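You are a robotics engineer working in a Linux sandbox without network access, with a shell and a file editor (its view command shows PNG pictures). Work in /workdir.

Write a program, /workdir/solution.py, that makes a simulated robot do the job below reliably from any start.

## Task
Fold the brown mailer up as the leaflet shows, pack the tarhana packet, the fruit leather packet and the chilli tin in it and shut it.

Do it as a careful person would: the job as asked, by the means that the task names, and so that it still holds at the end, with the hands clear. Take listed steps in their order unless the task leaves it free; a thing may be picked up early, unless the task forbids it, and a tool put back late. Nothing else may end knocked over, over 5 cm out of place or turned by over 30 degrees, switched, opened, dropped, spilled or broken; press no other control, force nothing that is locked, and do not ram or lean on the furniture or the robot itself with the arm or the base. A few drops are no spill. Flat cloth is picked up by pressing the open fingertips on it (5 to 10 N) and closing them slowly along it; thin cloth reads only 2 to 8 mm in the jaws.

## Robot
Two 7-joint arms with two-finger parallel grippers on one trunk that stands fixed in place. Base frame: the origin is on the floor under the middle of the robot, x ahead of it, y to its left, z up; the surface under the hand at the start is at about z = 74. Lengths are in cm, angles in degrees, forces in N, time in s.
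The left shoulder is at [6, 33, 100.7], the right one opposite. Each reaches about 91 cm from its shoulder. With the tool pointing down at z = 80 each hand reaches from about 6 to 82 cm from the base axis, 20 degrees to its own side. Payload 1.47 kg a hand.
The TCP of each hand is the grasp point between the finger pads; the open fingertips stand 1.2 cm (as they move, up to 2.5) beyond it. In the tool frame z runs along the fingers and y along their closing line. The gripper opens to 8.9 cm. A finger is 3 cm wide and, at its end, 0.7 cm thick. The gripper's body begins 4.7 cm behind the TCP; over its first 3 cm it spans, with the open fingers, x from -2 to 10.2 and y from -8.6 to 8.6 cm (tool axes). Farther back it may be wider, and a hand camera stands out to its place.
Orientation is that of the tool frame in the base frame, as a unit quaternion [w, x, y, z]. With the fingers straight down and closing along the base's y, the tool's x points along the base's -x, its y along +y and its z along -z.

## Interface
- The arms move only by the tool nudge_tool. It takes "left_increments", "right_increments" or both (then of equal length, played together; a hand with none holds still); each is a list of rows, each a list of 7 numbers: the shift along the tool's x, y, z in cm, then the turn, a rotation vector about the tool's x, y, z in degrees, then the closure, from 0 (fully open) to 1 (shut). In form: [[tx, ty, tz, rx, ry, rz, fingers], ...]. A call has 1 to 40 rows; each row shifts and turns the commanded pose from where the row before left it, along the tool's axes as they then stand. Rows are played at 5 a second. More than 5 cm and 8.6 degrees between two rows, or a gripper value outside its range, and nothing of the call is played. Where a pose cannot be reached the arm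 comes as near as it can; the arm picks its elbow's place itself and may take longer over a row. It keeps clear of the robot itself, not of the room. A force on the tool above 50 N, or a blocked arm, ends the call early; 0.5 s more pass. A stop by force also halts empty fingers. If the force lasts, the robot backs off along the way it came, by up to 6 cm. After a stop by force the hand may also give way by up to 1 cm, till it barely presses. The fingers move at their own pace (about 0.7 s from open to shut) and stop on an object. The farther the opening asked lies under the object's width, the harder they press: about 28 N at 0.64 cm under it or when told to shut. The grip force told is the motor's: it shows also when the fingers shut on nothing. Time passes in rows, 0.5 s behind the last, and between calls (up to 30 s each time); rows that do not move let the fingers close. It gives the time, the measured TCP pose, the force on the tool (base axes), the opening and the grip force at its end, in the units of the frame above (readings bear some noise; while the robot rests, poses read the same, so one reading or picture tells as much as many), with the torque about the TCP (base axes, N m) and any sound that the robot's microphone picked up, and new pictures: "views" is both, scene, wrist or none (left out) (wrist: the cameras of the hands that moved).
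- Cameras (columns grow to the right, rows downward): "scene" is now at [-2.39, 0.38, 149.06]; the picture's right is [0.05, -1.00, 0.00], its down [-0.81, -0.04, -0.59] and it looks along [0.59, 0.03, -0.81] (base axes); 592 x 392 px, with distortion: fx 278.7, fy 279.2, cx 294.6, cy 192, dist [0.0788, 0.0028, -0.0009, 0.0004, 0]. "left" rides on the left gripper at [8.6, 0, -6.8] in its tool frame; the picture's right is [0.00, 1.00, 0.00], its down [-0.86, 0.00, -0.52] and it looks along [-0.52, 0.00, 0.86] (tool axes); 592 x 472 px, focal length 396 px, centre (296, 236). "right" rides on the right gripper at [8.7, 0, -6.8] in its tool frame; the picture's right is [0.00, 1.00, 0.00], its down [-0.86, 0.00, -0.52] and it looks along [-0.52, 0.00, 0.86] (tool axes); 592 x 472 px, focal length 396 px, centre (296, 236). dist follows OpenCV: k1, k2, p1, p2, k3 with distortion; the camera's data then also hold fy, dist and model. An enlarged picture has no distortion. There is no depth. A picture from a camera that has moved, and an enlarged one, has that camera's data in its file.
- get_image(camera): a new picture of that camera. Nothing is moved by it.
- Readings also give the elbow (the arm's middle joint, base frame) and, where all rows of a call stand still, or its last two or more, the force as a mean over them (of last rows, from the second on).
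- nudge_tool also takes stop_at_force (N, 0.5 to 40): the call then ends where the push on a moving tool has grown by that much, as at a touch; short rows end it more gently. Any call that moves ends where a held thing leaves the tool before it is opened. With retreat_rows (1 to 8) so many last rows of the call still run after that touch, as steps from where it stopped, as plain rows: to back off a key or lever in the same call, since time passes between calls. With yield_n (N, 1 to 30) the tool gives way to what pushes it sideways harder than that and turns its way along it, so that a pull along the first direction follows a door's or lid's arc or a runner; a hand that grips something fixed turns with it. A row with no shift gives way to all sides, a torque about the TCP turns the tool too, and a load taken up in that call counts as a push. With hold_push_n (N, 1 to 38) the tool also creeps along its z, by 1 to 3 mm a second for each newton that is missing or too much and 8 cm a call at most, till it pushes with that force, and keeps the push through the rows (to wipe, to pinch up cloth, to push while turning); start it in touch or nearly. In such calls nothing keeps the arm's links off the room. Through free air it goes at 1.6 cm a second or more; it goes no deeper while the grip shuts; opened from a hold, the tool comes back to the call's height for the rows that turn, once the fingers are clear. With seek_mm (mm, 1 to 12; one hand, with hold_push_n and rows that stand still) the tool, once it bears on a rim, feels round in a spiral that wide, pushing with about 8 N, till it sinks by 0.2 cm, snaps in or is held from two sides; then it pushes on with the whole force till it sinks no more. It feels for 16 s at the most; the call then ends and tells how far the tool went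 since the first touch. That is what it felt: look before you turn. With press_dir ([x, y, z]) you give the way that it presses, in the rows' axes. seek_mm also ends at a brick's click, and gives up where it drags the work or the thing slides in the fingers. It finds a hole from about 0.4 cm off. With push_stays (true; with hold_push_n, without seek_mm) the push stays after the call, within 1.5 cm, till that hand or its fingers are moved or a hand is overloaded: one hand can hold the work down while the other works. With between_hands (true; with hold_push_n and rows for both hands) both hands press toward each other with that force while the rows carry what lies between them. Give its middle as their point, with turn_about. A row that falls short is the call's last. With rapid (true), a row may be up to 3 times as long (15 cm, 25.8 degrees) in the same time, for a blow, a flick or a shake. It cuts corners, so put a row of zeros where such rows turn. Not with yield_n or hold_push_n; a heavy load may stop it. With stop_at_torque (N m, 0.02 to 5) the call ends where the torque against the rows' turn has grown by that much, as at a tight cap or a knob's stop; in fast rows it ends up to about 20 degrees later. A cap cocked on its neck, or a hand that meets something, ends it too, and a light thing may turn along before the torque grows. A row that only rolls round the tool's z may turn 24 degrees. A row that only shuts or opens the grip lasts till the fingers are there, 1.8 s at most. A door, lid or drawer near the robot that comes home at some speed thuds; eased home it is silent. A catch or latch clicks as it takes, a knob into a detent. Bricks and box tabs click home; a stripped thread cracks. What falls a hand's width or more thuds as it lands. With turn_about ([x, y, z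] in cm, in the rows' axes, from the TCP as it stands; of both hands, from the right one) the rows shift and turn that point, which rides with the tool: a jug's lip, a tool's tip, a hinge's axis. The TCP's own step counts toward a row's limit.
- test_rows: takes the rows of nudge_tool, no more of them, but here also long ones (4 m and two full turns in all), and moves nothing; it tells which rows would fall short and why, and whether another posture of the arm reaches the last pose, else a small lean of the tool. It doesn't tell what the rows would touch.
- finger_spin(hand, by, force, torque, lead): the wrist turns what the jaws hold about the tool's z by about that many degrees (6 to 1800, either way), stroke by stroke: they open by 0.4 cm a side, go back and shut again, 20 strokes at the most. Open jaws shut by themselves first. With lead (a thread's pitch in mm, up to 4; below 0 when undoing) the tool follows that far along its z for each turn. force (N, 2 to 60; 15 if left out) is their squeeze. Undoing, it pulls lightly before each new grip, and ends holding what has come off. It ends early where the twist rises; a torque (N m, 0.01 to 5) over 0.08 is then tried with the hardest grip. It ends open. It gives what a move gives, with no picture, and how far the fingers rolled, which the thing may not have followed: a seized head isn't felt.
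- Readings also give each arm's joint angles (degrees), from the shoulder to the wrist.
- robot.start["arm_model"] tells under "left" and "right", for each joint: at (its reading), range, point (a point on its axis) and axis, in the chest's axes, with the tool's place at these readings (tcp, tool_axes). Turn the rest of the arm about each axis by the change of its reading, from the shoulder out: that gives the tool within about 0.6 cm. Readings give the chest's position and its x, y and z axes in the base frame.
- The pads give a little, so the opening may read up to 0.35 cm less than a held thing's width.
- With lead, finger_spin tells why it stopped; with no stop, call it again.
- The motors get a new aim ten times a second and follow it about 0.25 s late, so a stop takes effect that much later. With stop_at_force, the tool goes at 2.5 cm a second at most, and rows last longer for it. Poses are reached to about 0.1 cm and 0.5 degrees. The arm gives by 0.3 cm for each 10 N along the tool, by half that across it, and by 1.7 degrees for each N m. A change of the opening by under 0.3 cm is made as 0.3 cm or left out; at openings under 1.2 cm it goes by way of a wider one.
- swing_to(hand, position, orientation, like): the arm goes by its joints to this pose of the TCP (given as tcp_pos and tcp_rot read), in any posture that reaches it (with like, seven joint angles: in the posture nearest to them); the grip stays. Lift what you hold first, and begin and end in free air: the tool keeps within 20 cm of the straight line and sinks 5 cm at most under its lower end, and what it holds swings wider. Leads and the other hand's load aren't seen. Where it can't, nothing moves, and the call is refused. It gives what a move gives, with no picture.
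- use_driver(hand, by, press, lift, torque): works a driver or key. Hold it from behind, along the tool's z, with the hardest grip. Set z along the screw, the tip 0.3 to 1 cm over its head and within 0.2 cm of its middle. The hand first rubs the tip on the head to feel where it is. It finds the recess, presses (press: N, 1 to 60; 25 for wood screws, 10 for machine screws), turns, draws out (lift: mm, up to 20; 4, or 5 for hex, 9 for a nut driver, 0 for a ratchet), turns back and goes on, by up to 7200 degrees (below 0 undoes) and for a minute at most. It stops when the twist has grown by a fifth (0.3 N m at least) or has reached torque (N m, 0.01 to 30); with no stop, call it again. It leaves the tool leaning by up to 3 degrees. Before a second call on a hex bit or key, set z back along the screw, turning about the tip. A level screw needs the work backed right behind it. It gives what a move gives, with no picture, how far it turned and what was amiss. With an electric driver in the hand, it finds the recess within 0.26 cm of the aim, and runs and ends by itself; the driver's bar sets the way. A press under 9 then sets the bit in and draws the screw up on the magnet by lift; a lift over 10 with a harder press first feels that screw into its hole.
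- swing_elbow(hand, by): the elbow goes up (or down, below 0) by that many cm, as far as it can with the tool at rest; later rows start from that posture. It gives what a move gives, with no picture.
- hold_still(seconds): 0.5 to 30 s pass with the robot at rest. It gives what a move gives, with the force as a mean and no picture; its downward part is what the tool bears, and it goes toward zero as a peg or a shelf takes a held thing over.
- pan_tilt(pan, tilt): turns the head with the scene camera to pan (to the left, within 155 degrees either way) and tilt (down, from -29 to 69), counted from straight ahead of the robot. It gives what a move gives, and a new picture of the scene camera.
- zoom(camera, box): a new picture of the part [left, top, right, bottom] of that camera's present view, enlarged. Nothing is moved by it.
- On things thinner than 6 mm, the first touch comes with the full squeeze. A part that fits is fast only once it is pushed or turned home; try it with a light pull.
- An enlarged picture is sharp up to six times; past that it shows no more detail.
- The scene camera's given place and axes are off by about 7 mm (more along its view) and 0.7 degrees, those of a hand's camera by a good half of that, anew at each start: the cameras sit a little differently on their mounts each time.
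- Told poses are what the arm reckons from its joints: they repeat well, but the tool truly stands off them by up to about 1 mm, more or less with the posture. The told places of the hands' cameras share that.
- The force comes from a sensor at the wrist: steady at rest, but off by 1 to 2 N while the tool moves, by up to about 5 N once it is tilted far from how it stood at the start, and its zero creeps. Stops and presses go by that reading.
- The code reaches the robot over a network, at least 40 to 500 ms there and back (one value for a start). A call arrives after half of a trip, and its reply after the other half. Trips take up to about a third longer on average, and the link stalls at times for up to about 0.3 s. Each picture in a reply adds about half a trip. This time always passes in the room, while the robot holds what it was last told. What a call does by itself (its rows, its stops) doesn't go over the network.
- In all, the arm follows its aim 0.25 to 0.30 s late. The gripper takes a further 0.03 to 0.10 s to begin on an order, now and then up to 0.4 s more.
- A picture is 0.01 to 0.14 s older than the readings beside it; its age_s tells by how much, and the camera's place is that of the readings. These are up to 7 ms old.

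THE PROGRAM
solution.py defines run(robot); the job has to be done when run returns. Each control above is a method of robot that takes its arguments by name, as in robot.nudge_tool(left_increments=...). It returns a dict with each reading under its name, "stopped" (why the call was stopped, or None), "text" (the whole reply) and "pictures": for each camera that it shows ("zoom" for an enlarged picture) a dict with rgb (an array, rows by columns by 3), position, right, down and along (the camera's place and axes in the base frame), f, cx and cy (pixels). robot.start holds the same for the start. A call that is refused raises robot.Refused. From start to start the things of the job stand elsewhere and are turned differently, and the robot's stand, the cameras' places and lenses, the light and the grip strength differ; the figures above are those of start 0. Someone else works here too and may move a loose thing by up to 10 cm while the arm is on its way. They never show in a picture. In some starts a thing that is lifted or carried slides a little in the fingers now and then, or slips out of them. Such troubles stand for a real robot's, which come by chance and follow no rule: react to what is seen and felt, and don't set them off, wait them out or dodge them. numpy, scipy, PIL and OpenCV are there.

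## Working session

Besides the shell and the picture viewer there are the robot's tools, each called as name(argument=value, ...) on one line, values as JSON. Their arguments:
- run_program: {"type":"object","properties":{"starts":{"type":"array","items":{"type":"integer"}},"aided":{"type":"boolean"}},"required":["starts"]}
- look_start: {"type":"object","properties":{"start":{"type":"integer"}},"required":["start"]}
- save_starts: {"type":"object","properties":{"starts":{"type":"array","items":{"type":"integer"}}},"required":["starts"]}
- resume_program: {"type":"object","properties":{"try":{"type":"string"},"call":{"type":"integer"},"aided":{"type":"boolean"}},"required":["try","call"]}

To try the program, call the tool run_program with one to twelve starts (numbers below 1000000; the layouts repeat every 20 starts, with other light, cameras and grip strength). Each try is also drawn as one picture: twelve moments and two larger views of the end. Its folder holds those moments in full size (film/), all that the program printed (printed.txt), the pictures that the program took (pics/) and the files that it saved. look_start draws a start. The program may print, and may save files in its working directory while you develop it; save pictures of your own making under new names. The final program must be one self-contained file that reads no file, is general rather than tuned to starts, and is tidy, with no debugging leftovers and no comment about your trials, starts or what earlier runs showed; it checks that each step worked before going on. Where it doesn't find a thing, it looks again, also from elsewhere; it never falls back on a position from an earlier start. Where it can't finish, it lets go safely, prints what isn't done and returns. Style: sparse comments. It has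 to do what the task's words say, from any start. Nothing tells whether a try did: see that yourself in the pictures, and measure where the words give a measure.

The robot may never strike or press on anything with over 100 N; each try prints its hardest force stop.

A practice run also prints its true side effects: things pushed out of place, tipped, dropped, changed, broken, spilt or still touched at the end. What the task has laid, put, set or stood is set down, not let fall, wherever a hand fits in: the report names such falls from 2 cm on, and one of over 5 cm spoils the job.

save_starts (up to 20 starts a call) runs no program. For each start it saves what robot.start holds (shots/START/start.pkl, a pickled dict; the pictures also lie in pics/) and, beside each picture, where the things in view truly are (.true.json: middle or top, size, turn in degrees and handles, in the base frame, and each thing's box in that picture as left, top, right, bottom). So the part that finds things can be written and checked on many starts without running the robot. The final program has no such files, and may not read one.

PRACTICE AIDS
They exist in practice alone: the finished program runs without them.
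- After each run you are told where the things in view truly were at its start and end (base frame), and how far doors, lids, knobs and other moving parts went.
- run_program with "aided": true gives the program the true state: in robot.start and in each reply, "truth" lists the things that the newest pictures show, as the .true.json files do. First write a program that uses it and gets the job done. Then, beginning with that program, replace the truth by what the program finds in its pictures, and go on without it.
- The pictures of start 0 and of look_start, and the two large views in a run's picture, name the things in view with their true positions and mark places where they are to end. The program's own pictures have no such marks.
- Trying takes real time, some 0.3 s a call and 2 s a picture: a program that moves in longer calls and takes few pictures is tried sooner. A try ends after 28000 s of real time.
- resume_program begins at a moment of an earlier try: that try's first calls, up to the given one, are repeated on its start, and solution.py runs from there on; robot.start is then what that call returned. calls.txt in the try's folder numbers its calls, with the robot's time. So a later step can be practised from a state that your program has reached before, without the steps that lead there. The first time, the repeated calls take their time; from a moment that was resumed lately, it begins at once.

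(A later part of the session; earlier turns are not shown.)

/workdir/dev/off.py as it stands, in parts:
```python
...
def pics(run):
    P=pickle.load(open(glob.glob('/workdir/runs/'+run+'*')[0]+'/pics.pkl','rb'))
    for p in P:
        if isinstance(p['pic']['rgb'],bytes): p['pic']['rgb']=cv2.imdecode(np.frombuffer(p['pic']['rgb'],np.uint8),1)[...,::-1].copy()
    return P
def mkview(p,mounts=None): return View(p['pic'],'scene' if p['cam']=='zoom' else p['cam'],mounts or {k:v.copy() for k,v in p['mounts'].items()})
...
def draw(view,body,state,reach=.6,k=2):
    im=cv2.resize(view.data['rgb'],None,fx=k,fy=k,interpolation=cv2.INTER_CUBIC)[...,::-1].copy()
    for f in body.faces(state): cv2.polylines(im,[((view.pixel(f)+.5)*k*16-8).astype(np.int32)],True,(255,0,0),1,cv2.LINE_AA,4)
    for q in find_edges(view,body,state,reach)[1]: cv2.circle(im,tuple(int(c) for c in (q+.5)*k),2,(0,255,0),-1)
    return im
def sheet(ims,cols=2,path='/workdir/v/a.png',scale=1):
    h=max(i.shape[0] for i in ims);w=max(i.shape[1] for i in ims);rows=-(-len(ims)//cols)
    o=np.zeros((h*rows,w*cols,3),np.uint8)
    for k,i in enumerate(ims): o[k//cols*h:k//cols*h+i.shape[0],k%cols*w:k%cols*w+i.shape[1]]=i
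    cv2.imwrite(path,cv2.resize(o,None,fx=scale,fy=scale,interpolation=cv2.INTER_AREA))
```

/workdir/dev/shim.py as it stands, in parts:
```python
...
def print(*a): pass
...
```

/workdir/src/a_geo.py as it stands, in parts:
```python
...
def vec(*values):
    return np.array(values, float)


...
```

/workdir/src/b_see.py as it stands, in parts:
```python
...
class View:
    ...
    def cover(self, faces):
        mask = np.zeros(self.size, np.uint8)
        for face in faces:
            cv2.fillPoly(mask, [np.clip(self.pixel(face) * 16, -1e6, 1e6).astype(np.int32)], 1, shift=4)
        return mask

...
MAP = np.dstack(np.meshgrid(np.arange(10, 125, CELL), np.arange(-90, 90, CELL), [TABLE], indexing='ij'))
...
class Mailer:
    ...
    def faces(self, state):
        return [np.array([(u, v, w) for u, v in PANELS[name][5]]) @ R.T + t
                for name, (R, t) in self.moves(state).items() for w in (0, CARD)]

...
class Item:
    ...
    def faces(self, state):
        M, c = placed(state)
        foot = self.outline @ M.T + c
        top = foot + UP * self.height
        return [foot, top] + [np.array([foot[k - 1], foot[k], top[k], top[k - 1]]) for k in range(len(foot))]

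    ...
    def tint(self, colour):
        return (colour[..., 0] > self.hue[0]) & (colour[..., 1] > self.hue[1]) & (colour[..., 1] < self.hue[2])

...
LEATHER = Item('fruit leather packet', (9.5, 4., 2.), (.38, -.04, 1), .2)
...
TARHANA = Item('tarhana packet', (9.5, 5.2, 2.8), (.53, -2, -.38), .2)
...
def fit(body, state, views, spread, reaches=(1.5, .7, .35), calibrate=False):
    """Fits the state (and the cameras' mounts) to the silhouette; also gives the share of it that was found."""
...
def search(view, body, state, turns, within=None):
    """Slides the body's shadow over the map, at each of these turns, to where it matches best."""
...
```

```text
truly, at the end (base frame, cm): brown mailer middle [45.8, 0.1, 74.1], turned -91.0 degrees; fruit leather packet middle [46.7, 2.6, 78.1], turned -1.0 degrees; brown mailer right wall top middle [45.7, -8.9, 79.7], turned to 88.6 degrees (shut 90.0, open 0.0); brown mailer right outer wall middle [45.7, -9.2, 76.9], turned to 89.5 degrees (shut 90.0, open 0.0); brown mailer right lid wing middle [45.7, -8.0, 77.4], turned to 92.4 degrees (shut 90.0, open 0.0); brown mailer right inner wall middle [45.7, -8.5, 77.0], turned to 90.6 degrees (shut 90.0, open 0.0); brown mailer right front ear middle [42.2, -8.9, 76.8], turned to 89.5 degrees (shut 90.0, open 0.0); brown mailer left wall top middle [45.9, 9.1, 79.7], turned to 87.1 degrees (shut 90.0, open 0.0); brown mailer lid middle [45.8, 0.1, 79.4], turned to 90.9 degrees (shut 90.0, open 0.0); brown mailer left outer wall middle [45.9, 9.5, 76.9], turned to 89.5 degrees (shut 90.0, open 0.0); brown mailer left front ear middle [42.4, 9.2, 76.8], turned to 89.5 degrees (shut 90.0, open 0.0); brown mailer left lid wing middle [45.8, 8.3, 77.4], turned to 90.2 degrees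 (shut 90.0, open 0.0); brown mailer left inner wall middle [45.9, 8.8, 77.0], turned to 92.1 degrees (shut 90.0, open 0.0); brown mailer back wall middle [51.9, 0.1, 76.9], turned to 91.3 degrees (shut 90.0, open 0.0); brown mailer tuck flap middle [39.9, 0.2, 76.8], turned to 88.6 degrees (shut 90.0, open 0.0); brown mailer front wall middle [39.6, 0.2, 76.9], turned to 89.2 degrees (shut 90.0, open 0.0)
truly, parts that move: brown mailer tuck flap turns from 90 (shut) to 0 (open) degrees: -0 at the start, -1 to 107.1 on the way, 88.6 at the end; brown mailer lid turns from 90 (shut) to 0 (open) degrees: -0 at the start, -36.6 to 90.9 on the way, 90.9 at the end; brown mailer right lid wing turns from 90 (shut) to 0 (open) degrees: 0 at the start, 0 to 158.2 on the way, 92.4 at the end; brown mailer left lid wing turns from 90 (shut) to 0 (open) degrees: 0 at the start, 0 to 154.7 on the way, 90.2 at the end; brown mailer back wall turns from 90 (shut) to 0 (open) degrees: -0 at the start, -0 to 159.2 on the way, 91.3 at the end; brown mailer right back ear turns from 90 (shut) to 0 (open) degrees: 0 at the start, -68.6 to 141.9 on the way, 89.5 at the end; brown mailer left back ear turns from 90 (shut) to 0 (open) degrees: 0 at the start, -68.6 to 138.4 on the way, 89.5 at the end; brown mailer right inner wall turns from 90 (shut) to 0 (open) degrees: 0 at the start, 0 to 109.2 on the way, 90.6 at the end
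[68 120s] FAILED clear_table Stuck('the tarhana packet slipped out of the fingers') park:922/check_load:864
[406 834s] FAILED pack tarhana packet Stuck('the tarhana packet slipped out of the fingers') fetch:1410/check_load:864
[540 1089s] END check_wings

start 418: the program ran to its end; ended at 1140 s after 617 calls; force stops 0; side effects: none; picture: runs/077_start418/film.png
truly, at the start (base frame, cm): brown mailer middle [51.5, -13.1, 74.1], turned -105.0 degrees; tarhana packet middle [62.7, 30.6, 75.4], turned -21.0 degrees; brown mailer inside top [51.9, -13.2, 74.3], turned -105.0 degrees; fruit leather packet middle [68.8, 8.5, 75.0], turned 23.0 degrees; chilli tin middle [64.9, -38.6, 75.5], turned 152.0 degrees; brown mailer right front ear middle [40.0, -22.2, 74.1], turned to -0.0 degrees (shut 90.0, open 0.0); brown mailer left front ear middle [46.0, 0.5, 74.1], turned to -0.0 degrees (shut 90.0, open 0.0); brown mailer left inner wall middle [56.2, 4.5, 74.1], turned to 0.0 degrees (shut 90.0, open 0.0); brown mailer right wall top middle [47.6, -27.8, 74.1], turned to 0.0 degrees (shut 90.0, open 0.0); brown mailer right inner wall middle [46.9, -30.7, 74.1], turned to 0.0 degrees (shut 90.0, open 0.0); brown mailer right outer wall middle [48.4, -24.8, 74.1], turned to 0.0 degrees (shut 90.0, open 0.0); brown mailer left wall top middle [55.4, 1.6, 74.1], turned to 0.0 degrees (shut 90.0, open 0.0); brown mailer left outer wall middle [54.6, -1.4, 74.1], turned to 0.0 degrees (shut 90.0, open 0.0); brown mailer front wall middle [42.9, -10.8, 74.1], turned to 0.0 degrees (shut 90.0, open 0.0); brown mailer right back ear middle [57.0, -26.7, 74.1], turned to 0.0 degrees (shut 90.0, open 0.0); brown mailer back wall middle [60.1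, -15.4, 74.1], turned to -0.0 degrees (shut 90.0, open 0.0)
truly, at the end (base frame, cm): brown mailer middle [46.8, 0.1, 74.1], turned -92.0 degrees; fruit leather packet middle [48.0, 2.6, 78.1], turned 178.0 degrees; brown mailer right wall top middle [46.5, -8.9, 79.7], turned to 83.4 degrees (shut 90.0, open 0.0); brown mailer right outer wall middle [46.5, -9.3, 76.9], turned to 89.5 degrees (shut 90.0, open 0.0); brown mailer right lid wing middle [46.5, -8.1, 77.4], turned to 89.6 degrees (shut 90.0, open 0.0); brown mailer right inner wall middle [46.5, -8.5, 77.0], turned to 95.8 degrees (shut 90.0, open 0.0); brown mailer right front ear middle [43.0, -8.8, 76.8], turned to 89.5 degrees (shut 90.0, open 0.0); brown mailer left wall top middle [47.2, 9.1, 79.7], turned to 87.5 degrees (shut 90.0, open 0.0); brown mailer lid middle [46.9, 0.1, 79.4], turned to 90.9 degrees (shut 90.0, open 0.0); brown mailer left outer wall middle [47.2, 9.4, 76.9], turned to 89.5 degrees (shut 90.0, open 0.0); brown mailer left front ear middle [43.7, 9.2, 76.8], turned to 89.5 degrees (shut 90.0, open 0.0); brown mailer left lid wing middle [47.1, 8.3, 77.4], turned to 90.5 degrees (shut 90.0, open 0.0); brown mailer left inner wall middle [47.2, 8.7, 77.0], turned to 91.8 degrees (shut 90.0, open 0.0); brown mailer back wall middle [52.9, -0.1, 76.9], turned to 91.3 degrees (shut 90.0, open 0.0); brown mailer tuck flap middle [41.0, 0.3, 76.8], turned to 88.7 degrees (shut 90.0, open 0.0); brown mailer front wall middle [40.7, 0.3, 76.9], turned to 89.1 degrees (shut 90.0, open 0.0)
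truly, parts that move: brown mailer right front ear turns from 90 (shut) to 0 (open) degrees: -0 at the start, -3.6 to 154.1 on the way, 89.5 at the end; brown mailer left front ear turns from 90 (shut) to 0 (open) degrees: -0 at the start, -3.6 to 147.3 on the way, 89.5 at the end; brown mailer left inner wall turns from 90 (shut) to 0 (open) degrees: 0 at the start, 0 to 107.5 on the way, 91.8 at the end; brown mailer right wall top turns from 90 (shut) to 0 (open) degrees: 0 at the start, 0 to 83.9 on the way, 83.4 at the end; brown mailer right inner wall turns from 90 (shut) to 0 (open) degrees: 0 at the start, 0 to 108.2 on the way, 95.8 at the end; brown mailer right outer wall turns from 90 (shut) to 0 (open) degrees: 0 at the start, 0 to 90.6 on the way, 89.5 at the end; brown mailer left wall top turns from 90 (shut) to 0 (open) degrees: 0 at the start, -0.2 to 98.3 on the way, 87.5 at the end; brown mailer left outer wall turns from 90 (shut) to 0 (open) degrees: 0 at the start, -1.5 to 90.5 on the way, 89.5 at the end
[78 119s] FAILED clear_table Stuck('cannot get hold of the fruit leather packet') park:912/pick:834
[115 161s] FAILED clear_table Stuck('cannot get hold of the fruit leather packet') park:912/pick:834
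[149 197s] FAILED clear_table Stuck('cannot get hold of the fruit leather packet') park:912/pick:834
[183 232s] FAILED clear_table Stuck('cannot get hold of the fruit leather packet') park:912/pick:834
[617 1138s] END check_wings
```

```bash
cd /workdir; grep -n "" runs/077_start409/log.txt | sed -n 1,75p | cut -c1-190
```

```text
1:[1 1s]     survey/stand_aside/rise l e [-0.  0.  0.] F [ 0.5 -0.2 -0.1] o 8.88 0.0 [  82  -21  -57  122  -19   71 -146] 
2:[6 9s] locate pose [ 45.7  -5.9 -75.1] (B0 lid0) 
3:[21 42s] calibrate [] None
4:[23 42s] seek fruit leather packet [ 73.5  17.  141.7] None
5:[24 42s] seek chilli tin [ 64.  -33.8  -0.1] None
6:[25 42s] seek tarhana packet [51.5 24.7 28. ] None
7:[25 42s] == survey True pose [ 46.2  -6.1 -75. ] (B0 lid0) 
8:[26 42s] locate pose [ 46.2  -6.1 -75. ] (B0 lid0) 
9:[27 42s] seek chilli tin [ 64.1 -33.8  -0.1] None
10:[29 53s]     clear_table/park/pick r e [ 0.  -0.2  0. ] F [-0.1  0.2  0.1] o 8.88 0.0 [-1 27  0 99  0 54  0] 
11:[31 55s]     park/pick/grasp r e [ 0.1 -0.2  0.1] F [-0.2  0.1 -0.4] o 7.64 0.0 [ -1  31   0 100   0  48   0] 
12:[32 57s]     park/pick/grasp r e [ 0.1 -0.2  0. ] F [-0.2  0.  -0.3] o 7.64 0.0 [ -1  36   0 101   0  43   0] 
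13:[33 60s]     park/pick/grasp r e [ 0.1 -0.2  0.1] F [ 0.1 -0.1  2.3] o 5.12 17.9 [ -1  36   0 101   0  43   0] 
14:[33 60s] pick chilli tin right [ 64.3 -34.    2.6] None
15:[34 62s]     clear_table/park r e [-0.1 -0.1 -0. ] F [-0.5  0.3 -0.4] o 5.12 17.6 [ -6   2  -5 144   0  34   0] 
16:[35 64s]     clear_table/park r e [ 0.  -0.1 -0. ] F [ 0.   0.  -0.9] o 5.12 17.9 [ -6   6  -5 144   1  30  -1] 
17:[36 66s]     clear_table/park/set_down r e [ 0.  -0.1  0.5] F [0.  0.3 0.4] o 5.12 17.5 [ -6   9  -5 144   2  26  -1] 
18:[37 67s]     clear_table/park/set_down r e [0. 0. 0.] F [0.2 0.2 0.2] o 7.6 0.0 [ -6   9  -5 144   2  26  -1] 
19:[38 70s]     clear_table/park r e [ 0.  0. -0.] F [-0.1  0.2 -0.5] o 8.88 0.1 [ -6  -4  -5 141  -1  43   1] 
20:[39 70s] seek tarhana packet [51.5 24.7 28. ] None
21:[41 75s]     clear_table/park/pick l e [-0.  0. -0.] F [ 0.5 -0.7  0.4] o 8.88 0.1 [ 10   7   1 128   0  45  38] 
22:[43 75s] seek tarhana packet [51.6 24.8 28.5] None
23:[44 78s]     clear_table/park/pick l e [ 0.  0. -0.] F [ 0.5 -0.5 -0.1] o 8.88 0.0 [ 10   7   0 127   0  45  38] 
24:[46 78s] seek tarhana packet [51.9 24.2 37.4] None
25:[47 80s]     clear_table/park/pick l e [-0.  0.  0.] F [ 0.2 -0.6  0.2] o 8.88 0.0 [ 11   8   0 127   0  46  48] 
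26:[49 80s] seek tarhana packet [51.9 24.2 37.5] None
27:[50 83s]     clear_table/park/pick l e [0. 0. 0.] F [ 0.1 -0.1  0.4] o 8.88 0.1 [ 11   8   0 126   0  46  48] 
28:[52 83s] seek tarhana packet [51.9 24.2 38.1] None
29:[53 86s]     clear_table/park/pick l e [-0.  0.  0.] F [ 0.1 -0.1  0.1] o 8.88 0.0 [ 11   8   0 126   0  46  48] 
30:[55 86s] seek tarhana packet [51.9 24.2 38.2] None
31:[56 88s]     clear_table/park/pick l e [ 0. -0.  0.] F [ 0.3 -0.3  0.1] o 8.88 0.1 [ 11   8   0 126   0  46  48] 
32:[58 88s] seek tarhana packet [52.  24.2 38.3] None
33:[59 91s]     clear_table/park/pick l e [-0.  0.  0.] F [ 0.  -0.1  0.2] o 8.88 0.1 [ 11   8   0 126   0  46  49] 
34:[61 91s] seek tarhana packet [52.  24.2 38.3] None
35:[62 94s]     clear_table/park/pick l e [-0.   0.1  0. ] F [0.3 0.  0.1] o 8.88 0.0 [ 11   8   0 126   0  46  49] 
36:[64 94s] seek tarhana packet [51.6 24.8 28.4] None
37:[64 94s] FAILED clear_table Stuck('cannot get hold of the tarhana packet') park:912/pick:834
38:[65 96s]     let_go l e [ 0. -0.  0.] F [ 0.  -0.5  0. ] o 8.88 0.1 [ 11   8   0 126   0  46  49] 
39:[66 101s]     let_go l e [ 0. -0.  0.] F [ 0.3 -0.7 -0.4] o 8.88 0.1 [ 10   1   0 119   0  60  49] 
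40:[67 102s]     let_go/rise l e [-0.  -0.1 -0. ] F [ 0.6 -0.7 -0.1] o 8.88 0.1 [ 10  -1   0 116   0  65  49] 
41:[68 103s]     let_go r e [ 0. -0.  0.] F [-0.1  0.3 -0.2] o 8.88 0.0 [ -6  -5  -5 141  -1  44   1] 
42:[69 108s]     let_go r e [-0.  -0.  -0.1] F [-0.1  0.1 -0.4] o 8.88 0.0 [ -6 -12  -5 133  -1  59   1] 
43:[70 109s]     let_go/rise r e [-0.1 -0.  -0.1] F [0.  0.2 0.2] o 8.88 0.0 [ -6 -14  -5 130  -2  64   1] 
44:[71 110s]     let_go/retire l e [-0.  -0.1 -0. ] F [ 1.  -0.6 -0.4] o 8.88 0.1 [ 15 -14   6 126   2  68  59] 
45:[72 112s]     let_go/retire r e [-0.   0.  -0.1] F [ 0.1  0.3 -0.2] o 8.88 0.0 [  0 -20   4 132   1  68  15] 
46:[73 112s] locate pose [ 46.2  -6.  -75. ] (B0 lid0) 
47:[74 112s] seek chilli tin [ 44.9 -40.9   0.1] None
48:[75 112s] seek tarhana packet [51.6 24.7 28.2] None
49:[77 117s]     clear_table/park/pick l e [-0.1 -0.   0. ] F [ 0.5 -0.5 -0.1] o 8.88 0.1 [ 11   7  -1 128   0  45  38] 
50:[79 117s] seek tarhana packet [51.6 24.8 28.2] None
51:[80 120s]     clear_table/park/pick l e [-0.  -0.1  0. ] F [ 0.3 -0.4 -0.3] o 8.88 0.1 [ 11   7  -1 127   0  45  38] 
52:[82 120s] seek tarhana packet [51.6 24.8 28. ] None
53:[83 122s]     clear_table/park/pick l e [-0.  -0.1  0. ] F [ 0.4 -0.5 -0.4] o 8.88 0.1 [ 11   7  -1 127   0  45  38] 
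54:[85 122s] seek tarhana packet [51.9 24.2 37.3] None
55:[86 125s]     clear_table/park/pick l e [-0.1 -0.   0. ] F [-0.2 -0.3 -0.4] o 8.88 0.0 [ 12   8  -1 127   0  46  48] 
56:[88 125s] seek tarhana packet [51.9 24.2 38.3] None
57:[89 127s]     clear_table/park/pick l e [ 0.  -0.1  0. ] F [ 0.2 -0.2 -0.5] o 8.88 0.1 [ 12   8  -2 126   0  46  49] 
58:[91 127s] seek tarhana packet [52.  24.2 38.2] None
59:[92 130s]     clear_table/park/pick l e [-0.  -0.1  0. ] F [ 0.3 -0.3 -0.3] o 8.88 0.1 [ 12   8  -2 126   0  46  49] 
60:[94 130s] seek tarhana packet [51.6 24.8 28.5] None
61:[95 133s]     clear_table/park/pick l e [-0.  -0.1  0. ] F [-0.2 -0.2 -0.1] o 8.88 0.1 [ 11   7  -1 127   0  45  39] 
62:[97 133s] seek tarhana packet [51.9 24.2 38.4] None
63:[98 135s]     clear_table/park/pick l e [-0. -0.  0.] F [ 0.1 -0.6 -0.1] o 8.88 0.0 [ 12   8  -2 126   0  46  49] 
64:[100 135s] seek tarhana packet [52.  24.2 37.9] None
65:[100 135s] FAILED clear_table Stuck('cannot get hold of the tarhana packet') park:912/pick:834
66:[101 138s]     let_go l e [-0.   0.1  0. ] F [ 0.  -0.2 -0.1] o 8.88 0.0 [ 12   8  -1 126   0  46  49] 
67:[102 143s]     let_go l e [-0.1 -0.   0. ] F [ 0.1 -0.1  0. ] o 8.88 0.0 [ 12   1  -1 119   0  60  49] 
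68:[103 144s]     let_go/rise l e [-0. -0. -0.] F [ 0.7 -0.5 -0.2] o 8.88 0.0 [ 12  -1  -1 116   0  65  49] 
69:[104 145s]     let_go/retire l e [-0.  -0.  -0.1] F [ 0.1 -0.1 -0.2] o 8.88 0.1 [ 17 -14   5 126   1  68  59] 
70:[105 146s]     let_go/retire r e [ 0.  -0.1  0. ] F [ 0.1  0.1 -0.3] o 8.88 0.1 [  0 -20   4 131   2  68  15] 
71:[106 146s] locate pose [ 46.2  -6.  -74.9] (B0 lid0) 
72:[107 146s] seek chilli tin [ 44.8 -40.9   0.1] None
73:[108 146s] seek tarhana packet [51.9 24.1 38. ] None
74:[110 152s]     clear_table/park/pick l e [-0.  -0.1  0. ] F [ 0.4 -0.7 -0.2] o 8.88 0.0 [ 12   8  -1 127   0  46  49] 
75:[112 152s] seek tarhana packet [51.7 24.8 28.2] None
```

```bash
cd /workdir && cat dev/off.py; cat dev/lg.py; grep -n "" runs/077_start418/log.txt | sed -n 20,60p | cut -c1-170
```

```text
import glob,pickle,sys,numpy as np,cv2
exec(''.join(open(f).read() for f in sorted(glob.glob('/workdir/src/[a-g]_*.py'))))
np.set_printoptions(precision=2,suppress=True,linewidth=200)
def pics(run):
    P=pickle.load(open(glob.glob('/workdir/runs/'+run+'*')[0]+'/pics.pkl','rb'))
    for p in P:
        if isinstance(p['pic']['rgb'],bytes): p['pic']['rgb']=cv2.imdecode(np.frombuffer(p['pic']['rgb'],np.uint8),1)[...,::-1].copy()
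    return P
def mkview(p,mounts=None): return View(p['pic'],'scene' if p['cam']=='zoom' else p['cam'],mounts or {k:v.copy() for k,v in p['mounts'].items()})
def tru(p,name):
    for t in p['truth'] or []:
        if t['name']==name: return t
def draw(view,body,state,reach=.6,k=2):
    im=cv2.resize(view.data['rgb'],None,fx=k,fy=k,interpolation=cv2.INTER_CUBIC)[...,::-1].copy()
    for f in body.faces(state): cv2.polylines(im,[((view.pixel(f)+.5)*k*16-8).astype(np.int32)],True,(255,0,0),1,cv2.LINE_AA,4)
    for q in find_edges(view,body,state,reach)[1]: cv2.circle(im,tuple(int(c) for c in (q+.5)*k),2,(0,255,0),-1)
    return im
def sheet(ims,cols=2,path='/workdir/v/a.png',scale=1):
    h=max(i.shape[0] for i in ims);w=max(i.shape[1] for i in ims);rows=-(-len(ims)//cols)
    o=np.zeros((h*rows,w*cols,3),np.uint8)
    for k,i in enumerate(ims): o[k//cols*h:k//cols*h+i.shape[0],k%cols*w:k%cols*w+i.shape[1]]=i
    cv2.imwrite(path,cv2.resize(o,None,fx=scale,fy=scale,interpolation=cv2.INTER_AREA))
"""lg.py RUN START STAGE [maxlines] : compact log of one stage"""
import sys,re,glob
run,start,stage=sys.argv[1:4]; n=int(sys.argv[4]) if len(sys.argv)>4 else 60; skip=int(sys.argv[5]) if len(sys.argv)>5 else 0
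L=open(glob.glob('/workdir/runs/%s_start%s/log.txt'%(run,start))[0]).read().split('\n')
ends=[i for i,l in enumerate(L) if '] ==' in l]
for a,b in zip([-1]+ends,ends):
    if ('== '+stage) in L[b]:
        out=[]
        for l in L[a+1:b+1]:
            if re.search(r'/(ready|retire|rise)\S* [lr] e',l) and 'OFF' not in l: continue
            l=re.sub(r'\[ *-?\d+( +-?\d+){6}\]','',l); l=re.sub(r' +',' ',l); l=re.sub(r' \d+s\]',']',l)
            out.append(l[:170])
        print('\n'.join(out[skip:skip+n]))
20:[40 77s]     clear_table/park/pick l e [ 0.  -0.1 -0.2] F [ 0.1 -0.1  0.1] o 8.88 0.0 [  2  28   0  98   0  54 -19] 
21:[42 79s]     clear_table/park/pick l e [-0.  -0.1 -0.2] F [-0.1  0.2  0. ] o 8.88 0.1 [  2  25   1 102   0  52 -19] 
22:[44 81s]     park/pick/grasp l e [ 0.  -0.1 -0.1] F [-0.1  0.1  0.2] o 7.59 0.0 [  2  29   1 104   0  46 -19] 
23:[45 84s]     park/pick/grasp l e [ 0.1 -0.1 -0.1] F [-0.2 -0.2  0.2] o 7.59 0.0 [  2  34   1 105  -1  41 -18] 
24:[46 86s]     park/pick/grasp l e [ 0.1 -0.  -0.1] F [0.1 0.5 0.4] o 5.15 3.8 [  2  34   1 105  -1  41 -18] 
25:[46 86s] pick tarhana packet left [ 62.6  30.6 158.5] None
26:[47 89s]     clear_table/park l e [ 0.  -0.1 -0.2] F [-0.2 -0.2 -0.9] o 5.15 4.5 [ -6  10  -5 133   2  37 -20] 
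27:[48 90s]     clear_table/park l e [ 0.1 -0.  -0.1] F [ 0.1  0.2 -0.5] o 5.15 4.3 [ -6  14  -4 133   2  33 -20] 
28:[49 92s]     clear_table/park/set_down l e [ 0.  -0.1  0.3] F [-0.1  0.2 -0.8] o 5.15 3.9 [ -6  16  -4 134   2  30 -21] 
29:[50 93s]     clear_table/park/set_down l e [0. 0. 0.] F [0.1 0.1 0.1] o 7.56 0.0 [ -6  16  -4 134   2  30 -21] 
30:[51 96s]     clear_table/park l e [0.  0.  0.1] F [0.  0.1 0. ] o 8.84 0.0 [ -5   5  -5 130   0  45 -19] 
31:[52 96s] seek fruit leather packet [69.4  9.1 23.3] None
32:[53 98s]     park/pick/rise l e [ 0. -0.  0.] F [ 0.2  0.1 -0.3] o 8.84 0.0 [ -5  -4  -5 122   0  62 -19] 
33:[55 102s]     clear_table/park/pick l e [0.2 0.  0.1] F [-0.1  0.3  0.2] o 8.84 0.0 [20 49  1 63 -1 68 44] 
34:[57 102s] seek fruit leather packet [69.4  9.1 23.9] None
35:[58 104s]     clear_table/park/pick l e [0.1 0.  0.1] F [0.1 0.1 0.2] o 8.84 0.0 [20 49  1 63 -1 68 45] 
36:[60 104s] seek fruit leather packet [69.2  9.  23.7] None
37:[61 107s]     clear_table/park/pick l e [0.1 0.1 0.1] F [0.  0.1 0. ] o 8.84 0.1 [20 48  1 64 -1 68 45] 
38:[63 107s] seek fruit leather packet [  69.5    9.2 -156.6] None
39:[64 109s]     clear_table/park/pick l e [ 0.1 -0.   0.1] F [-0.2  0.   0. ] o 8.84 0.0 [20 49  1 62 -1 68 44] 
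40:[66 109s] seek fruit leather packet [69.3  9.1 23.1] None
41:[67 112s]     clear_table/park/pick l e [0.1 0.  0.1] F [0.1 0.1 0.1] o 8.84 0.1 [20 48  1 63 -1 68 44] 
42:[69 112s] seek fruit leather packet [69.6  9.2 23.7] None
43:[70 114s]     clear_table/park/pick l e [0.1 0.  0.1] F [-0.1  0.   0.1] o 8.84 0.1 [20 49  1 62 -1 68 44] 
44:[72 114s] seek fruit leather packet [  69.8    8.6 -158.5] None
45:[73 116s]     clear_table/park/pick l e [0.1 0.1 0.1] F [0.  0.1 0.1] o 8.84 0.1 [20 50  1 60 -1 70 43] 
46:[75 116s] seek fruit leather packet [69.5  9.2 23.8] None
47:[76 119s]     clear_table/park/pick l e [0.1 0.1 0.1] F [0.  0.1 0.2] o 8.84 0.1 [20 49  1 63 -1 68 44] 
48:[78 119s] seek fruit leather packet [69.3  9.  24.1] None
49:[78 119s] FAILED clear_table Stuck('cannot get hold of the fruit leather packet') park:912/pick:834
50:[79 122s]     let_go r e [-0.  0.  0.] F [ 0.2 -0.3 -0.2] o 8.88 0.1 [-10   4  -6 131   0  45  -1] 
51:[80 126s]     let_go r e [ 0.  0. -0.] F [ 0.2 -0.3 -0.3] o 8.88 0.0 [-10  -3  -6 124  -1  60   0] 
52:[81 127s]     let_go/rise r e [ 0.  0. -0.] F [ 0.2 -0.6 -0.1] o 8.88 0.0 [-10  -5  -6 120  -1  64   0] 
53:[82 129s]     let_go l e [-0. -0.  0.] F [ 0.   0.1 -0.1] o 8.84 0.1 [20 49  1 62 -1 69 44] 
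54:[83 133s]     let_go l e [-0.1 -0.1 -0.1] F [ 0.1  0.1 -0.1] o 8.84 0.0 [20 48  1 50  0 82 44] 
55:[84 134s]     let_go/rise l e [-0.1 -0.1 -0.3] F [ 0.1  0.  -0.5] o 8.84 0.1 [20 49  1 43  0 88 44] 
56:[85 136s]     let_go/retire l e [-0.1 -0.1  0. ] F [ 0.4 -0.1  0.6] o 8.84 0.0 [ 24   0   3 112   0  68  51] 
57:[86 137s]     let_go/retire r e [-0.   0.  -0.1] F [ 0.4 -0.3 -0.1] o 8.88 0.0 [ -5  -9   0 122   0  68  11] 
58:[87 137s] locate pose [  51.5  -13.  -105.1] (B0 lid0) 
59:[88 137s] seek chilli tin [ 48.6 -45.2  -0.3] None
60:[89 137s] seek tarhana packet [ 49.9  42.1 170.6] None
```

```bash
cd /workdir && cat > /tmp/a.py <<'E'
exec(open('/workdir/dev/off.py').read())
ims=[]
for run,n,item,near in (('077_start409',42,TARHANA,(51.5,24.7)),('077_start409',48,TARHANA,(51.5,24.7)),('077_start418',56,LEATHER,(69.4,9.1)),('077_start418',59,LEATHER,(69.4,9.1))):
    P=pics(run); p=[p for p in P if p['n']==n][0]; v=mkview(p)
    within=np.linalg.norm(MAP[...,:2]-near,axis=2)<18
    state=vec(*near,0)
    for _ in range(2): state=search(v,item,state,range(0,180,10),within)
    s0=state
    state,share=fit(item,state,[v],[2,2,15],(1.2,.6,.4))
    inside=v.cover(item.faces(state))>0
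    print(run,p['cam'],s0,state,share,v.table[inside].mean(),item.tint(v.colour[inside]).mean(),np.percentile(v.colour[inside],[10,30,50,70,90],axis=0).T)
    ims.append(draw(v,item,state,k=1))
    m=np.dstack([v.table*255,item.tint(v.colour)*255,v.brown*255]).astype(np.uint8); ims.append(m)
sheet(ims,4,scale=.7)
E
python3 /tmp/a.py
```

```text
077_start409 left [51.  23.5 30. ] [51.12 23.58 27.92] 0.989247311827957 0.0034375286460720505 0.188789073242277 [[ 0.18  0.25  0.34  0.5   0.7 ]
 [-0.51 -0.29 -0.21 -0.18 -0.13]]
077_start409 left [51.  23.5 30. ] [51.09 23.6  27.94] 1.0 0.0021969803206656384 0.1989435796755948 [[ 0.22  0.33  0.4   0.53  0.69]
 [-0.51 -0.3  -0.22 -0.18 -0.14]]
077_start418 left [69.   8.5 30. ] [68.87  8.63 22.4 ] 1.0 0.008095811588384853 0.14164324902984077 [[ 0.18  0.25  0.26  0.29  0.44]
 [-0.08 -0.06 -0.05 -0.03  0.04]]
077_start418 left [69.   8.5 30. ] [68.87  8.66 22.43] 1.0 0.008452404910444758 0.1402696719661904 [[ 0.18  0.25  0.26  0.29  0.44]
 [-0.08 -0.06 -0.05 -0.03  0.04]]
```

View /workdir/v/a.png

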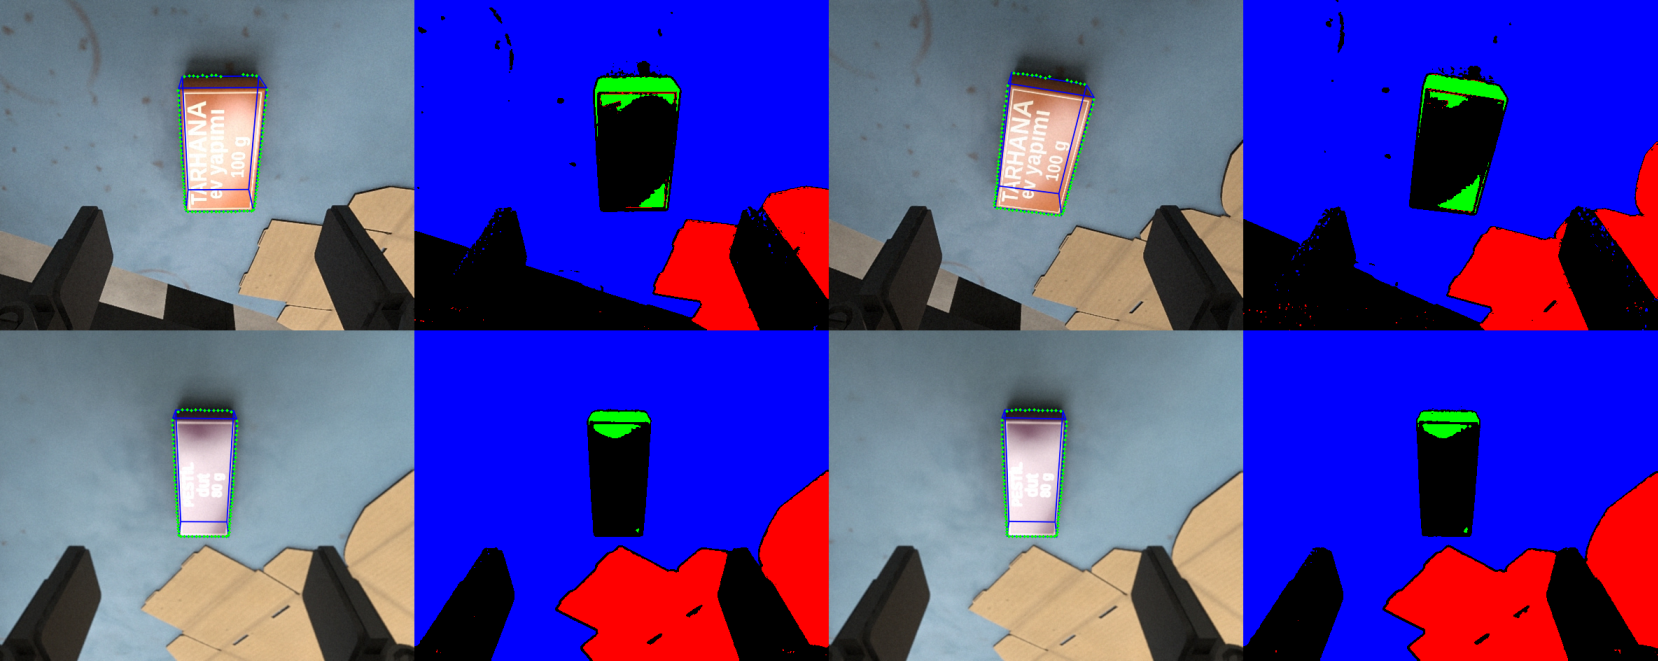

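```bash
cd /workdir && grep -E "locate|==" runs/077_start408/log.txt | sed -n 10,40p | cut -c1-150; python3 dev/lg.py 077 408 'fold_side right' 75
```

```text
[122 237s] locate pose [ 45.5   1.1 -89.6] (B0 lid0) F=81
[122 237s] == raise_front True pose [ 45.5   1.1 -89.6] (B0 lid0) F=81
[123 237s] locate pose [ 45.5   1.1 -89.6] (B0 lid0) F=81
[151 300s] locate pose [ 45.6   0.6 -92.6] (B62 lid0) F=81
[151 300s] == raise_back True pose [ 45.6   0.6 -92.6] (B62 lid0) F=81
[152 300s] locate pose [ 45.6   0.6 -92.6] (B62 lid0) F=81
[172 356s] locate pose [ 45.8   0.6 -92.3] (B96 lid0) F=81 lbe=-35 rbe=-35
[172 356s] == set_back True pose [ 45.8   0.6 -92.3] (B96 lid0) F=81 lbe=-35 rbe=-35
[173 356s] locate pose [ 45.8   0.6 -92.3] (B96 lid0) F=81 lbe=-35 rbe=-35
[202 425s] locate pose [ 46.4   0.  -89.7] (B96 lid0) F=81 lfe=88 lbe=88 rbe=-35
[202 425s] == fold_ears left True pose [ 46.4   0.  -89.7] (B96 lid0) F=81 lfe=88 lbe=88 rbe=-35
[203 425s] locate pose [ 46.4   0.1 -89.6] (B82 lid0) F=81 lfe=88 lbe=88 rbe=-35
[232 494s] locate pose [ 46.6   0.  -89.8] (B82 lid0) F=81 lfe=88 lbe=88 rfe=88 rbe=88
[232 494s] == fold_ears right True pose [ 46.6   0.  -89.8] (B82 lid0) F=81 lfe=88 lbe=88 rfe=88 rbe=88
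[233 494s] locate pose [ 46.5   0.  -89.8] (B82 lid0) F=81 lfe=88 lbe=88 rfe=88 rbe=88
[279 598s] locate pose [ 46.7  -0.7 -89.8] (B82 lid0) F=81 lfe=88 lbe=88 rfe=88 rbe=88 ro=48 rt=55 ri=46
[315 668s] locate pose [ 46.7   0.  -89.7] (B82 lid0) F=81 lfe=88 lbe=88 rfe=88 rbe=88 ro=48 rt=55 ri=46
[351 741s] locate pose [ 46.6   0.1 -89.8] (B82 lid0) F=81 lfe=88 lbe=88 rfe=88 rbe=88 ro=48 rt=55 ri=46
[387 814s] locate pose [ 46.6   0.6 -89.8] (B82 lid0) F=81 lfe=88 lbe=88 rfe=88 rbe=88 ro=48 rt=55 ri=46
[423 884s] locate pose [ 46.7  -0.2 -89.8] (B82 lid0) F=81 lfe=88 lbe=88 rfe=88 rbe=88 ro=48 rt=55 ri=46
[459 954s] locate pose [ 46.7   0.5 -89.7] (B82 lid0) F=81 lfe=88 lbe=88 rfe=88 rbe=88 ro=48 rt=55 ri=46
[495 1023s] locate pose [ 46.6  -0.2 -89.6] (B82 lid0) F=81 lfe=88 lbe=88 rfe=88 rbe=88 ro=48 rt=55 ri=46
[525 1086s] == fold_side right False pose [ 46.5   0.  -90. ] (B82 lid0) F=81 lfe=88 lbe=88 rfe=88 rbe=88 ro=48 rt=55 ri=46
[233] locate pose [ 46.5 0. -89.8] (B82 lid0) F=81 lfe=88 lbe=88 rfe=88 rbe=88
[238] fold_side/pinch_front l e [0.1 0. 0.1] F [-0.5 0.3 0.2] o 4.0 0.0 
[239] fold_side/pinch_front l e [0.1 0. 0.2] F [-0.1 -0.4 1.9] o 0.27 25.1 
[240] fold_side/pinch_front l e [0.1 0.1 0.2] F [-1. 0.9 3.5] o 0.27 25.1 
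[244] fold_side/crease_side l e [ 0. -0. -0.1] F [-0.5 0.6 0.3] o 0.27 25.3 
[245] fold_side/crease_side r e [-0. -0.1 0. ] F [ 0.6 -1.8 -0.4] o 4.51 0.8 
[246] fold_side/crease_side l e [ 0. -0.1 0.2] F [-2.7 -0.1 7.9] o 0.32 25.1 
[247] fold_side/crease_side r e [ 0.1 -0.1 0.2] F [ 0.8 -3. 4.3] o 4.51 0.1 
[248] fold_side/crease_side r e [ 0.1 -0.1 0.2] F [ 0.9 -2.6 4. ] o 4.48 0.2 
[249] fold_side/crease_side r e [ 0. -0.1 -0. ] F [ 0.9 -0.5 -0.2] o 4.48 0.0 
[250] fold_side/crease_side r e [ 0. -0. 0.] F [ 0.8 -0.7 -0.3] o 4.48 0.0 
[254] fold_side/roll_in r e [-0. 0.1 -0. ] F [ 0.5 -0.3 0.1] o 6.24 0.1 
[255] fold_side/roll_in r e [0.1 0.1 0.1] F [0.1 0.2 1.4] o 6.24 1.3 
[256] fold_side/roll_in r e [ 0.2 -0.1 0.4] F [ 1.2 -4. 5.5] o 2.75 3.2 
[257] fold_side/squeeze r e [ 0.2 -0.1 0.3] F [ 0.1 -4.4 5.3] o 0.97 11.1 
[258] fold_side/squeeze r e [0.1 0. 0.1] F [ 0. -0.1 -0.3] o 2.97 0.1 
[259] fold_side/seat r e [0.1 0.1 0.1] F [ 0.3 -0.2 0.1] o 0.0 22.7 
[260] fold_side/seat r e [0.1 0.5 1.9] F [-0.8 -0.4 2.5] o 0.0 22.6 
[261] fold_side/seat r e [0.1 0.7 1.8] F [-0.1 -0.3 2.2] o 0.0 23.0 
[262] fold_side/seat r e [0.1 0.9 1.6] F [-9.9 3.5 29.9] o 0.0 22.6 
[263] fold_side/seat r e [ 0. 0. -0.2] F [ 0.3 -0.2 -0.2] o 0.0 22.6 
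[264] fold_side/straddle r e [ 0.1 0. -0.1] F [ 0. -0.4 0.3] o 3.0 0.0 
[265] fold_side/straddle r e [0.1 0. 2.9] F [-0.5 -0.9 1.1] o 3.0 0.4 
[265] FAILED fold_side right Stuck('the fingers do not go over the right wall') straddle:1298
[266] let_go r e [-0. -0. 0.] F [ 0.3 -0.3 -0.2] o 5.0 0.1 
[267] let_go r e [-0. 0.1 -0.1] F [ 0. -0.2 -0.3] o 5.0 0.0 
[269] let_go l e [0. 0. 0.] F [-0.6 0.5 0.3] o 2.27 0.0 
[270] let_go l e [-0. -0. -0.] F [-0.5 0.4 0.3] o 2.27 0.1 
[279] locate pose [ 46.7 -0.7 -89.8] (B82 lid0) F=81 lfe=88 lbe=88 rfe=88 rbe=88 ro=48 rt=55 ri=46
[284] fold_side/pinch_front l e [ 0. 0. -0.1] F [-0.4 0.2 0.1] o 4.0 0.0 
[285] fold_side/pinch_front l e [ 0.1 0. -0.1] F [-0.6 0. 0.1] o 0.27 25.1 
[286] fold_side/pinch_front l e [ 0.1 0.1 -0. ] F [-0.9 -0.1 0.2] o 0.27 24.9 
[290] fold_side/roll_in r e [ 0.1 -0. 0.1] F [ 0.3 -0.8 -0.4] o 8.48 0.1 
[291] fold_side/roll_in r e [0. 0. 0.1] F [ 0.5 -1.1 -1.2] o 4.97 0.9 
[292] fold_side/roll_in r e [0. 0.1 0.1] F [0.4 0.6 0.3] o 3.0 0.5 
[293] fold_side/squeeze r e [0. 0.2 0.1] F [-0.4 4.7 -0.2] o 0.97 18.6 
[294] fold_side/squeeze r e [ 0. -0. 0.1] F [ 0.1 0.1 -0.7] o 2.97 0.1 
[295] fold_side/seat r e [0. 0. 0.2] F [ 0.2 -0.1 0. ] o 0.0 22.9 
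[296] fold_side/seat r e [0.1 0.1 1.7] F [-0.5 0.1 2.5] o 0.0 22.7 
[297] fold_side/seat r e [0.1 0.1 1.6] F [-0.8 -0.3 3.1] o 0.0 22.9 
[298] fold_side/seat r e [0.1 0.1 1.6] F [-1.1 -1.3 2.8] o 0.0 22.2 
[299] fold_side/seat r e [-0.1 -0.1 -0.2] F [ 0. -0.1 -0.6] o 0.0 22.3 
[300] fold_side/straddle r e [-0.1 -0.1 -0.1] F [ 0.1 -0.1 -0.7] o 3.0 0.2 
[301] fold_side/straddle r e [-0. -0.1 2.5] F [ 0.1 -0.8 1. ] o 3.0 0.0 
[301] FAILED fold_side right Stuck('the fingers do not go over the right wall') straddle:1298
[302] let_go r e [-0.1 0.1 0.1] F [ 0. -0.2 -0.2] o 5.0 0.0 
[303] let_go r e [-0.1 -0. -0.1] F [ 0.1 -0.3 -0.1] o 5.0 0.0 
[305] let_go l e [-0. -0.1 0. ] F [-0.7 0.1 0.2] o 2.27 0.0 
[306] let_go l e [-0. -0. -0.1] F [-0.8 0.3 0. ] o 2.27 0.0 
[315] locate pose [ 46.7 0. -89.7] (B82 lid0) F=81 lfe=88 lbe=88 rfe=88 rbe=88 ro=48 rt=55 ri=46
[320] fold_side/pinch_front l e [0.1 0.1 0.1] F [-0.9 0.3 0.6] o 4.0 0.1 
[321] fold_side/pinch_front l e [0.1 0.1 0.1] F [-0.9 0.1 0.1] o 0.27 25.6 
[322] fold_side/pinch_front l e [0.1 0. 0.1] F [-0.6 0.2 -0.1] o 0.27 25.3 
[326] fold_side/roll_in r e [ 0. -0.1 0.1] F [ 0.3 -0.5 -0.4] o 8.48 0.1 
[327] fold_side/roll_in r e [ 0. -0.1 0. ] F [ 0.1 -1.3 -1.3] o 5.0 0.5 
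[328] fold_side/roll_in r e [ 0. -0.1 -0. ] F [ 0.4 0.7 -0.3] o 3.05 0.6 
[329] fold_side/squeeze r e [0. 0.2 0. ] F [-0.5 5.8 -0.7] o 0.97 18.0 
[330] fold_side/squeeze r e [ 0. 0. -0.] F [ 0.1 -0.3 -0.6] o 2.97 0.0 
[331] fold_side/seat r e [0. 0. 0.] F [ 0.2 -0.5 -0.2] o 0.0 23.1 
[332] fold_side/seat r e [0.1 0.2 1.6] F [-0.9 -0.8 2.4] o 0.0 22.2 
[333] fold_side/seat r e [0.1 0. 1.6] F [ 0.1 -0.3 2.7] o 0.0 22.6 
[334] fold_side/seat r e [0.1 0.1 1.6] F [-1.2 -1.2 3.5] o 0.0 23.4 
[335] fold_side/seat r e [-0. -0.1 -0.1] F [ 0. -0.2 -0.8] o 0.0 22.3 
[336] fold_side/straddle r e [-0. -0.1 -0.1] F [-0.2 -0.4 -0.4] o 3.0 0.1 
[337] fold_side/straddle r e [ 0. -0.1 2.5] F [ 0. -0.7 0.8] o 3.0 0.5 
[337] FAILED fold_side right Stuck('the fingers do not go over the right wall') straddle:1298
[338] let_go r e [-0.1 -0. -0.1] F [ 0. -0.5 -0.4] o 5.0 0.0 
[339] let_go r e [-0.1 0. -0. ] F [ 0.3 -0.3 -0.5] o 5.0 0.0 
[341] let_go l e [ 0. -0.1 0. ] F [-0.7 0.3 0.2] o 2.27 0.1 
[342] let_go l e [-0. 0. 0.] F [-0.9 0. 0. ] o 2.27 0.0 
[351] locate pose [ 46.6 0.1 -89.8] (B82 lid0) F=81 lfe=88 lbe=88 rfe=88 rbe=88 ro=48 rt=55 ri=46
[356] fold_side/pinch_front l e [-0.1 0.1 -0.1] F [-0.8 -0.1 0.4] o 4.0 0.1 
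[357] fold_side/pinch_front l e [-0. 0.1 0. ] F [-1.8 0.8 3.5] o 0.27 25.4 
[358] fold_side/pinch_front l e [0. 0.1 0. ] F [-1.8 0.8 3.7] o 0.27 25.3 
[362] fold_side/roll_in r e [ 0.1 0. -0. ] F [ 0.6 -0.7 -0.5] o 8.48 0.0 
```

```bash
cd /workdir && python3 dev/lg.py 077 418 'fold_side right' 50; python3 dev/lg.py 077 406 'fold_side right' 50
```

```text
[392] locate pose [ 46.5 0.1 -90.4] (B82 lid0) F=81 lfe=88 lbe=88 rfe=88 rbe=88
[397] fold_side/pinch_front l e [ 0. -0.1 0. ] F [ 0.2 -0.2 0.1] o 3.99 0.0 
[398] fold_side/pinch_front l e [ 0.1 -0.1 0.1] F [ 0.4 -0.8 1.7] o 0.26 25.4 
[399] fold_side/pinch_front l e [-0. 0. 0.1] F [-0.2 0.3 1.1] o 0.26 25.4 
[403] fold_side/crease_side l e [-0. -0. -0.] F [ 0.3 -0.3 -0.1] o 0.26 25.1 
[404] fold_side/crease_side r e [-0.1 0. 0. ] F [ 0. -0.9 -0.5] o 4.49 0.6 
[405] fold_side/crease_side l e [ 0. -0. 0.1] F [0. 0. 2.8] o 0.26 25.1 
[406] fold_side/crease_side r e [ 0. -0.1 0.2] F [ 0.8 -2.5 4.1] o 4.52 0.0 
[407] fold_side/crease_side r e [ 0. -0. 0.2] F [ 0.7 -2.4 3.9] o 4.52 0.1 
[408] fold_side/crease_side r e [ 0. -0.1 -0. ] F [ 0. -0.4 -0.1] o 4.49 0.0 
[409] fold_side/crease_side r e [-0.1 -0. -0.1] F [ 0. -0.4 -0.7] o 4.49 0.0 
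[413] fold_side/roll_in r e [-0.1 0. -0. ] F [ 0.6 -0.3 0.1] o 6.2 0.0 
[414] fold_side/roll_in r e [-0. 0. 0.1] F [ 0.3 -0.4 1.9] o 6.2 0.5 
[415] STOP fold_side/roll_in stopped in row 15 (right hand): the held thing left the tool; the commanded pose is now the measured one
[415] fold_side/roll_in r e [ 0. -0. 0.1] F [ 0.3 -0.1 2.2] o 3.0 0.8 
[416] fold_side/roll_in l e [-0. 0. -0.] F [-0.3 -0.1 0.6] o 0.26 24.9 
[416] fold_side/roll_in r e [ 0. -0. 0.] F [ 0.2 -0.4 0.5] o 3.04 1.4 
[417] fold_side/squeeze r e [ 0.1 -0. 0.2] F [ 0.3 -3.9 5. ] o 0.92 17.9 
[418] fold_side/squeeze r e [-0. 0. -0.] F [ 0.6 -0.6 0.3] o 2.97 0.0 
[419] fold_side/seat r e [0. 0.1 0. ] F [ 0.7 -0.5 0.2] o 0.0 22.5 
[420] heard click, click fold_side/seat
[420] fold_side/seat r e [0. 0.1 1.8] F [ 0.2 -1.1 1.6] o 0.0 22.9 
[421] fold_side/seat r e [-0. -0.1 -0. ] F [ 0.8 -0.4 0. ] o 0.0 22.8 
[422] fold_side/unpinch l e [ 0. -0. -0.1] F [ 0.1 -0.2 -0.4] o 3.0 0.0 
[425] locate pose [ 46.6 0.1 -90. ] (B82 lid0) F=81 lfe=88 lbe=88 rfe=88 rbe=88 ro=90 rt=90 ri=90
[425] == fold_side right True pose [ 46.6 0.1 -90. ] (B91 lid0) F=90 lfe=88 lbe=88 rfe=88 rbe=88 ro=90 rt=90 ri=90
[216] locate pose [ 46.4 0. -90.1] (B83 lid0) F=81 lfe=88 lbe=88 rfe=88 rbe=88
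[221] fold_side/pinch_front l e [-0. 0.1 -0.2] F [ 0.2 -0.2 -0.1] o 4.0 0.1 
[222] fold_side/pinch_front l e [ 0.1 0.1 -0. ] F [-0.9 1.4 4.4] o 0.3 25.1 
[223] fold_side/pinch_front l e [ 0. 0.1 -0. ] F [-0.4 0.7 2.4] o 0.3 25.0 
[227] fold_side/crease_side l e [ 0. 0.1 -0. ] F [ 0.2 -0.2 -0.2] o 0.3 25.2 
[228] fold_side/crease_side r e [ 0.1 -0.1 0.1] F [-0.6 0.2 -0.4] o 4.51 0.1 
[229] fold_side/crease_side l e [0. 0. 0.] F [0. 0. 0.5] o 0.3 25.2 
[230] fold_side/crease_side r e [ 0.1 -0.1 0.2] F [ 0.1 -0.9 3.2] o 4.51 0.1 
[231] fold_side/crease_side r e [ 0. -0.1 0.2] F [ 0.1 -1.2 2.7] o 4.51 0.1 
[232] fold_side/crease_side r e [ 0. -0.1 0.1] F [-0.6 0.1 -0.4] o 4.51 0.0 
[233] fold_side/crease_side r e [ 0. -0.1 0.1] F [-0.6 0.1 -0.4] o 4.51 0.0 
[237] fold_side/roll_in r e [-0.1 0. 0. ] F [-0.5 0. -0.2] o 6.22 0.1 
[238] fold_side/roll_in r e [0. 0. 0.1] F [-0.5 0.1 1.6] o 6.22 0.5 
[239] fold_side/roll_in r e [0. 0. 0.] F [-0.5 1.3 1.2] o 3.03 0.6 
[240] fold_side/squeeze r e [ 0.1 -0. 0.2] F [-1.7 0.6 4.9] o 0.96 18.8 
[241] fold_side/squeeze r e [-0. -0. -0.] F [-0.6 -0.4 -0.1] o 3.03 0.1 
[242] fold_side/seat r e [-0. 0. 0.] F [-0.4 -0.3 -0.2] o 0.0 19.7 
[243] heard click, click fold_side/seat
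[243] fold_side/seat r e [0. 0. 1.8] F [-0.6 -0.8 0.9] o 0.0 20.3 
[244] fold_side/seat r e [-0.1 -0.1 -0. ] F [-0.5 -0.3 -0.2] o 0.0 20.3 
[245] fold_side/unpinch l e [-0. 0. -0.] F [ 0. -0.1 -0.3] o 3.0 0.1 
[248] locate pose [ 46.4 -0.1 -90.6] (B83 lid0) F=81 lfe=88 lbe=88 rfe=88 rbe=88 ro=90 rt=90 ri=90
[248] == fold_side right True pose [ 46.4 -0.1 -90.6] (B91 lid0) F=90 lfe=88 lbe=88 rfe=88 rbe=88 ro=90 rt=90 ri=90
```

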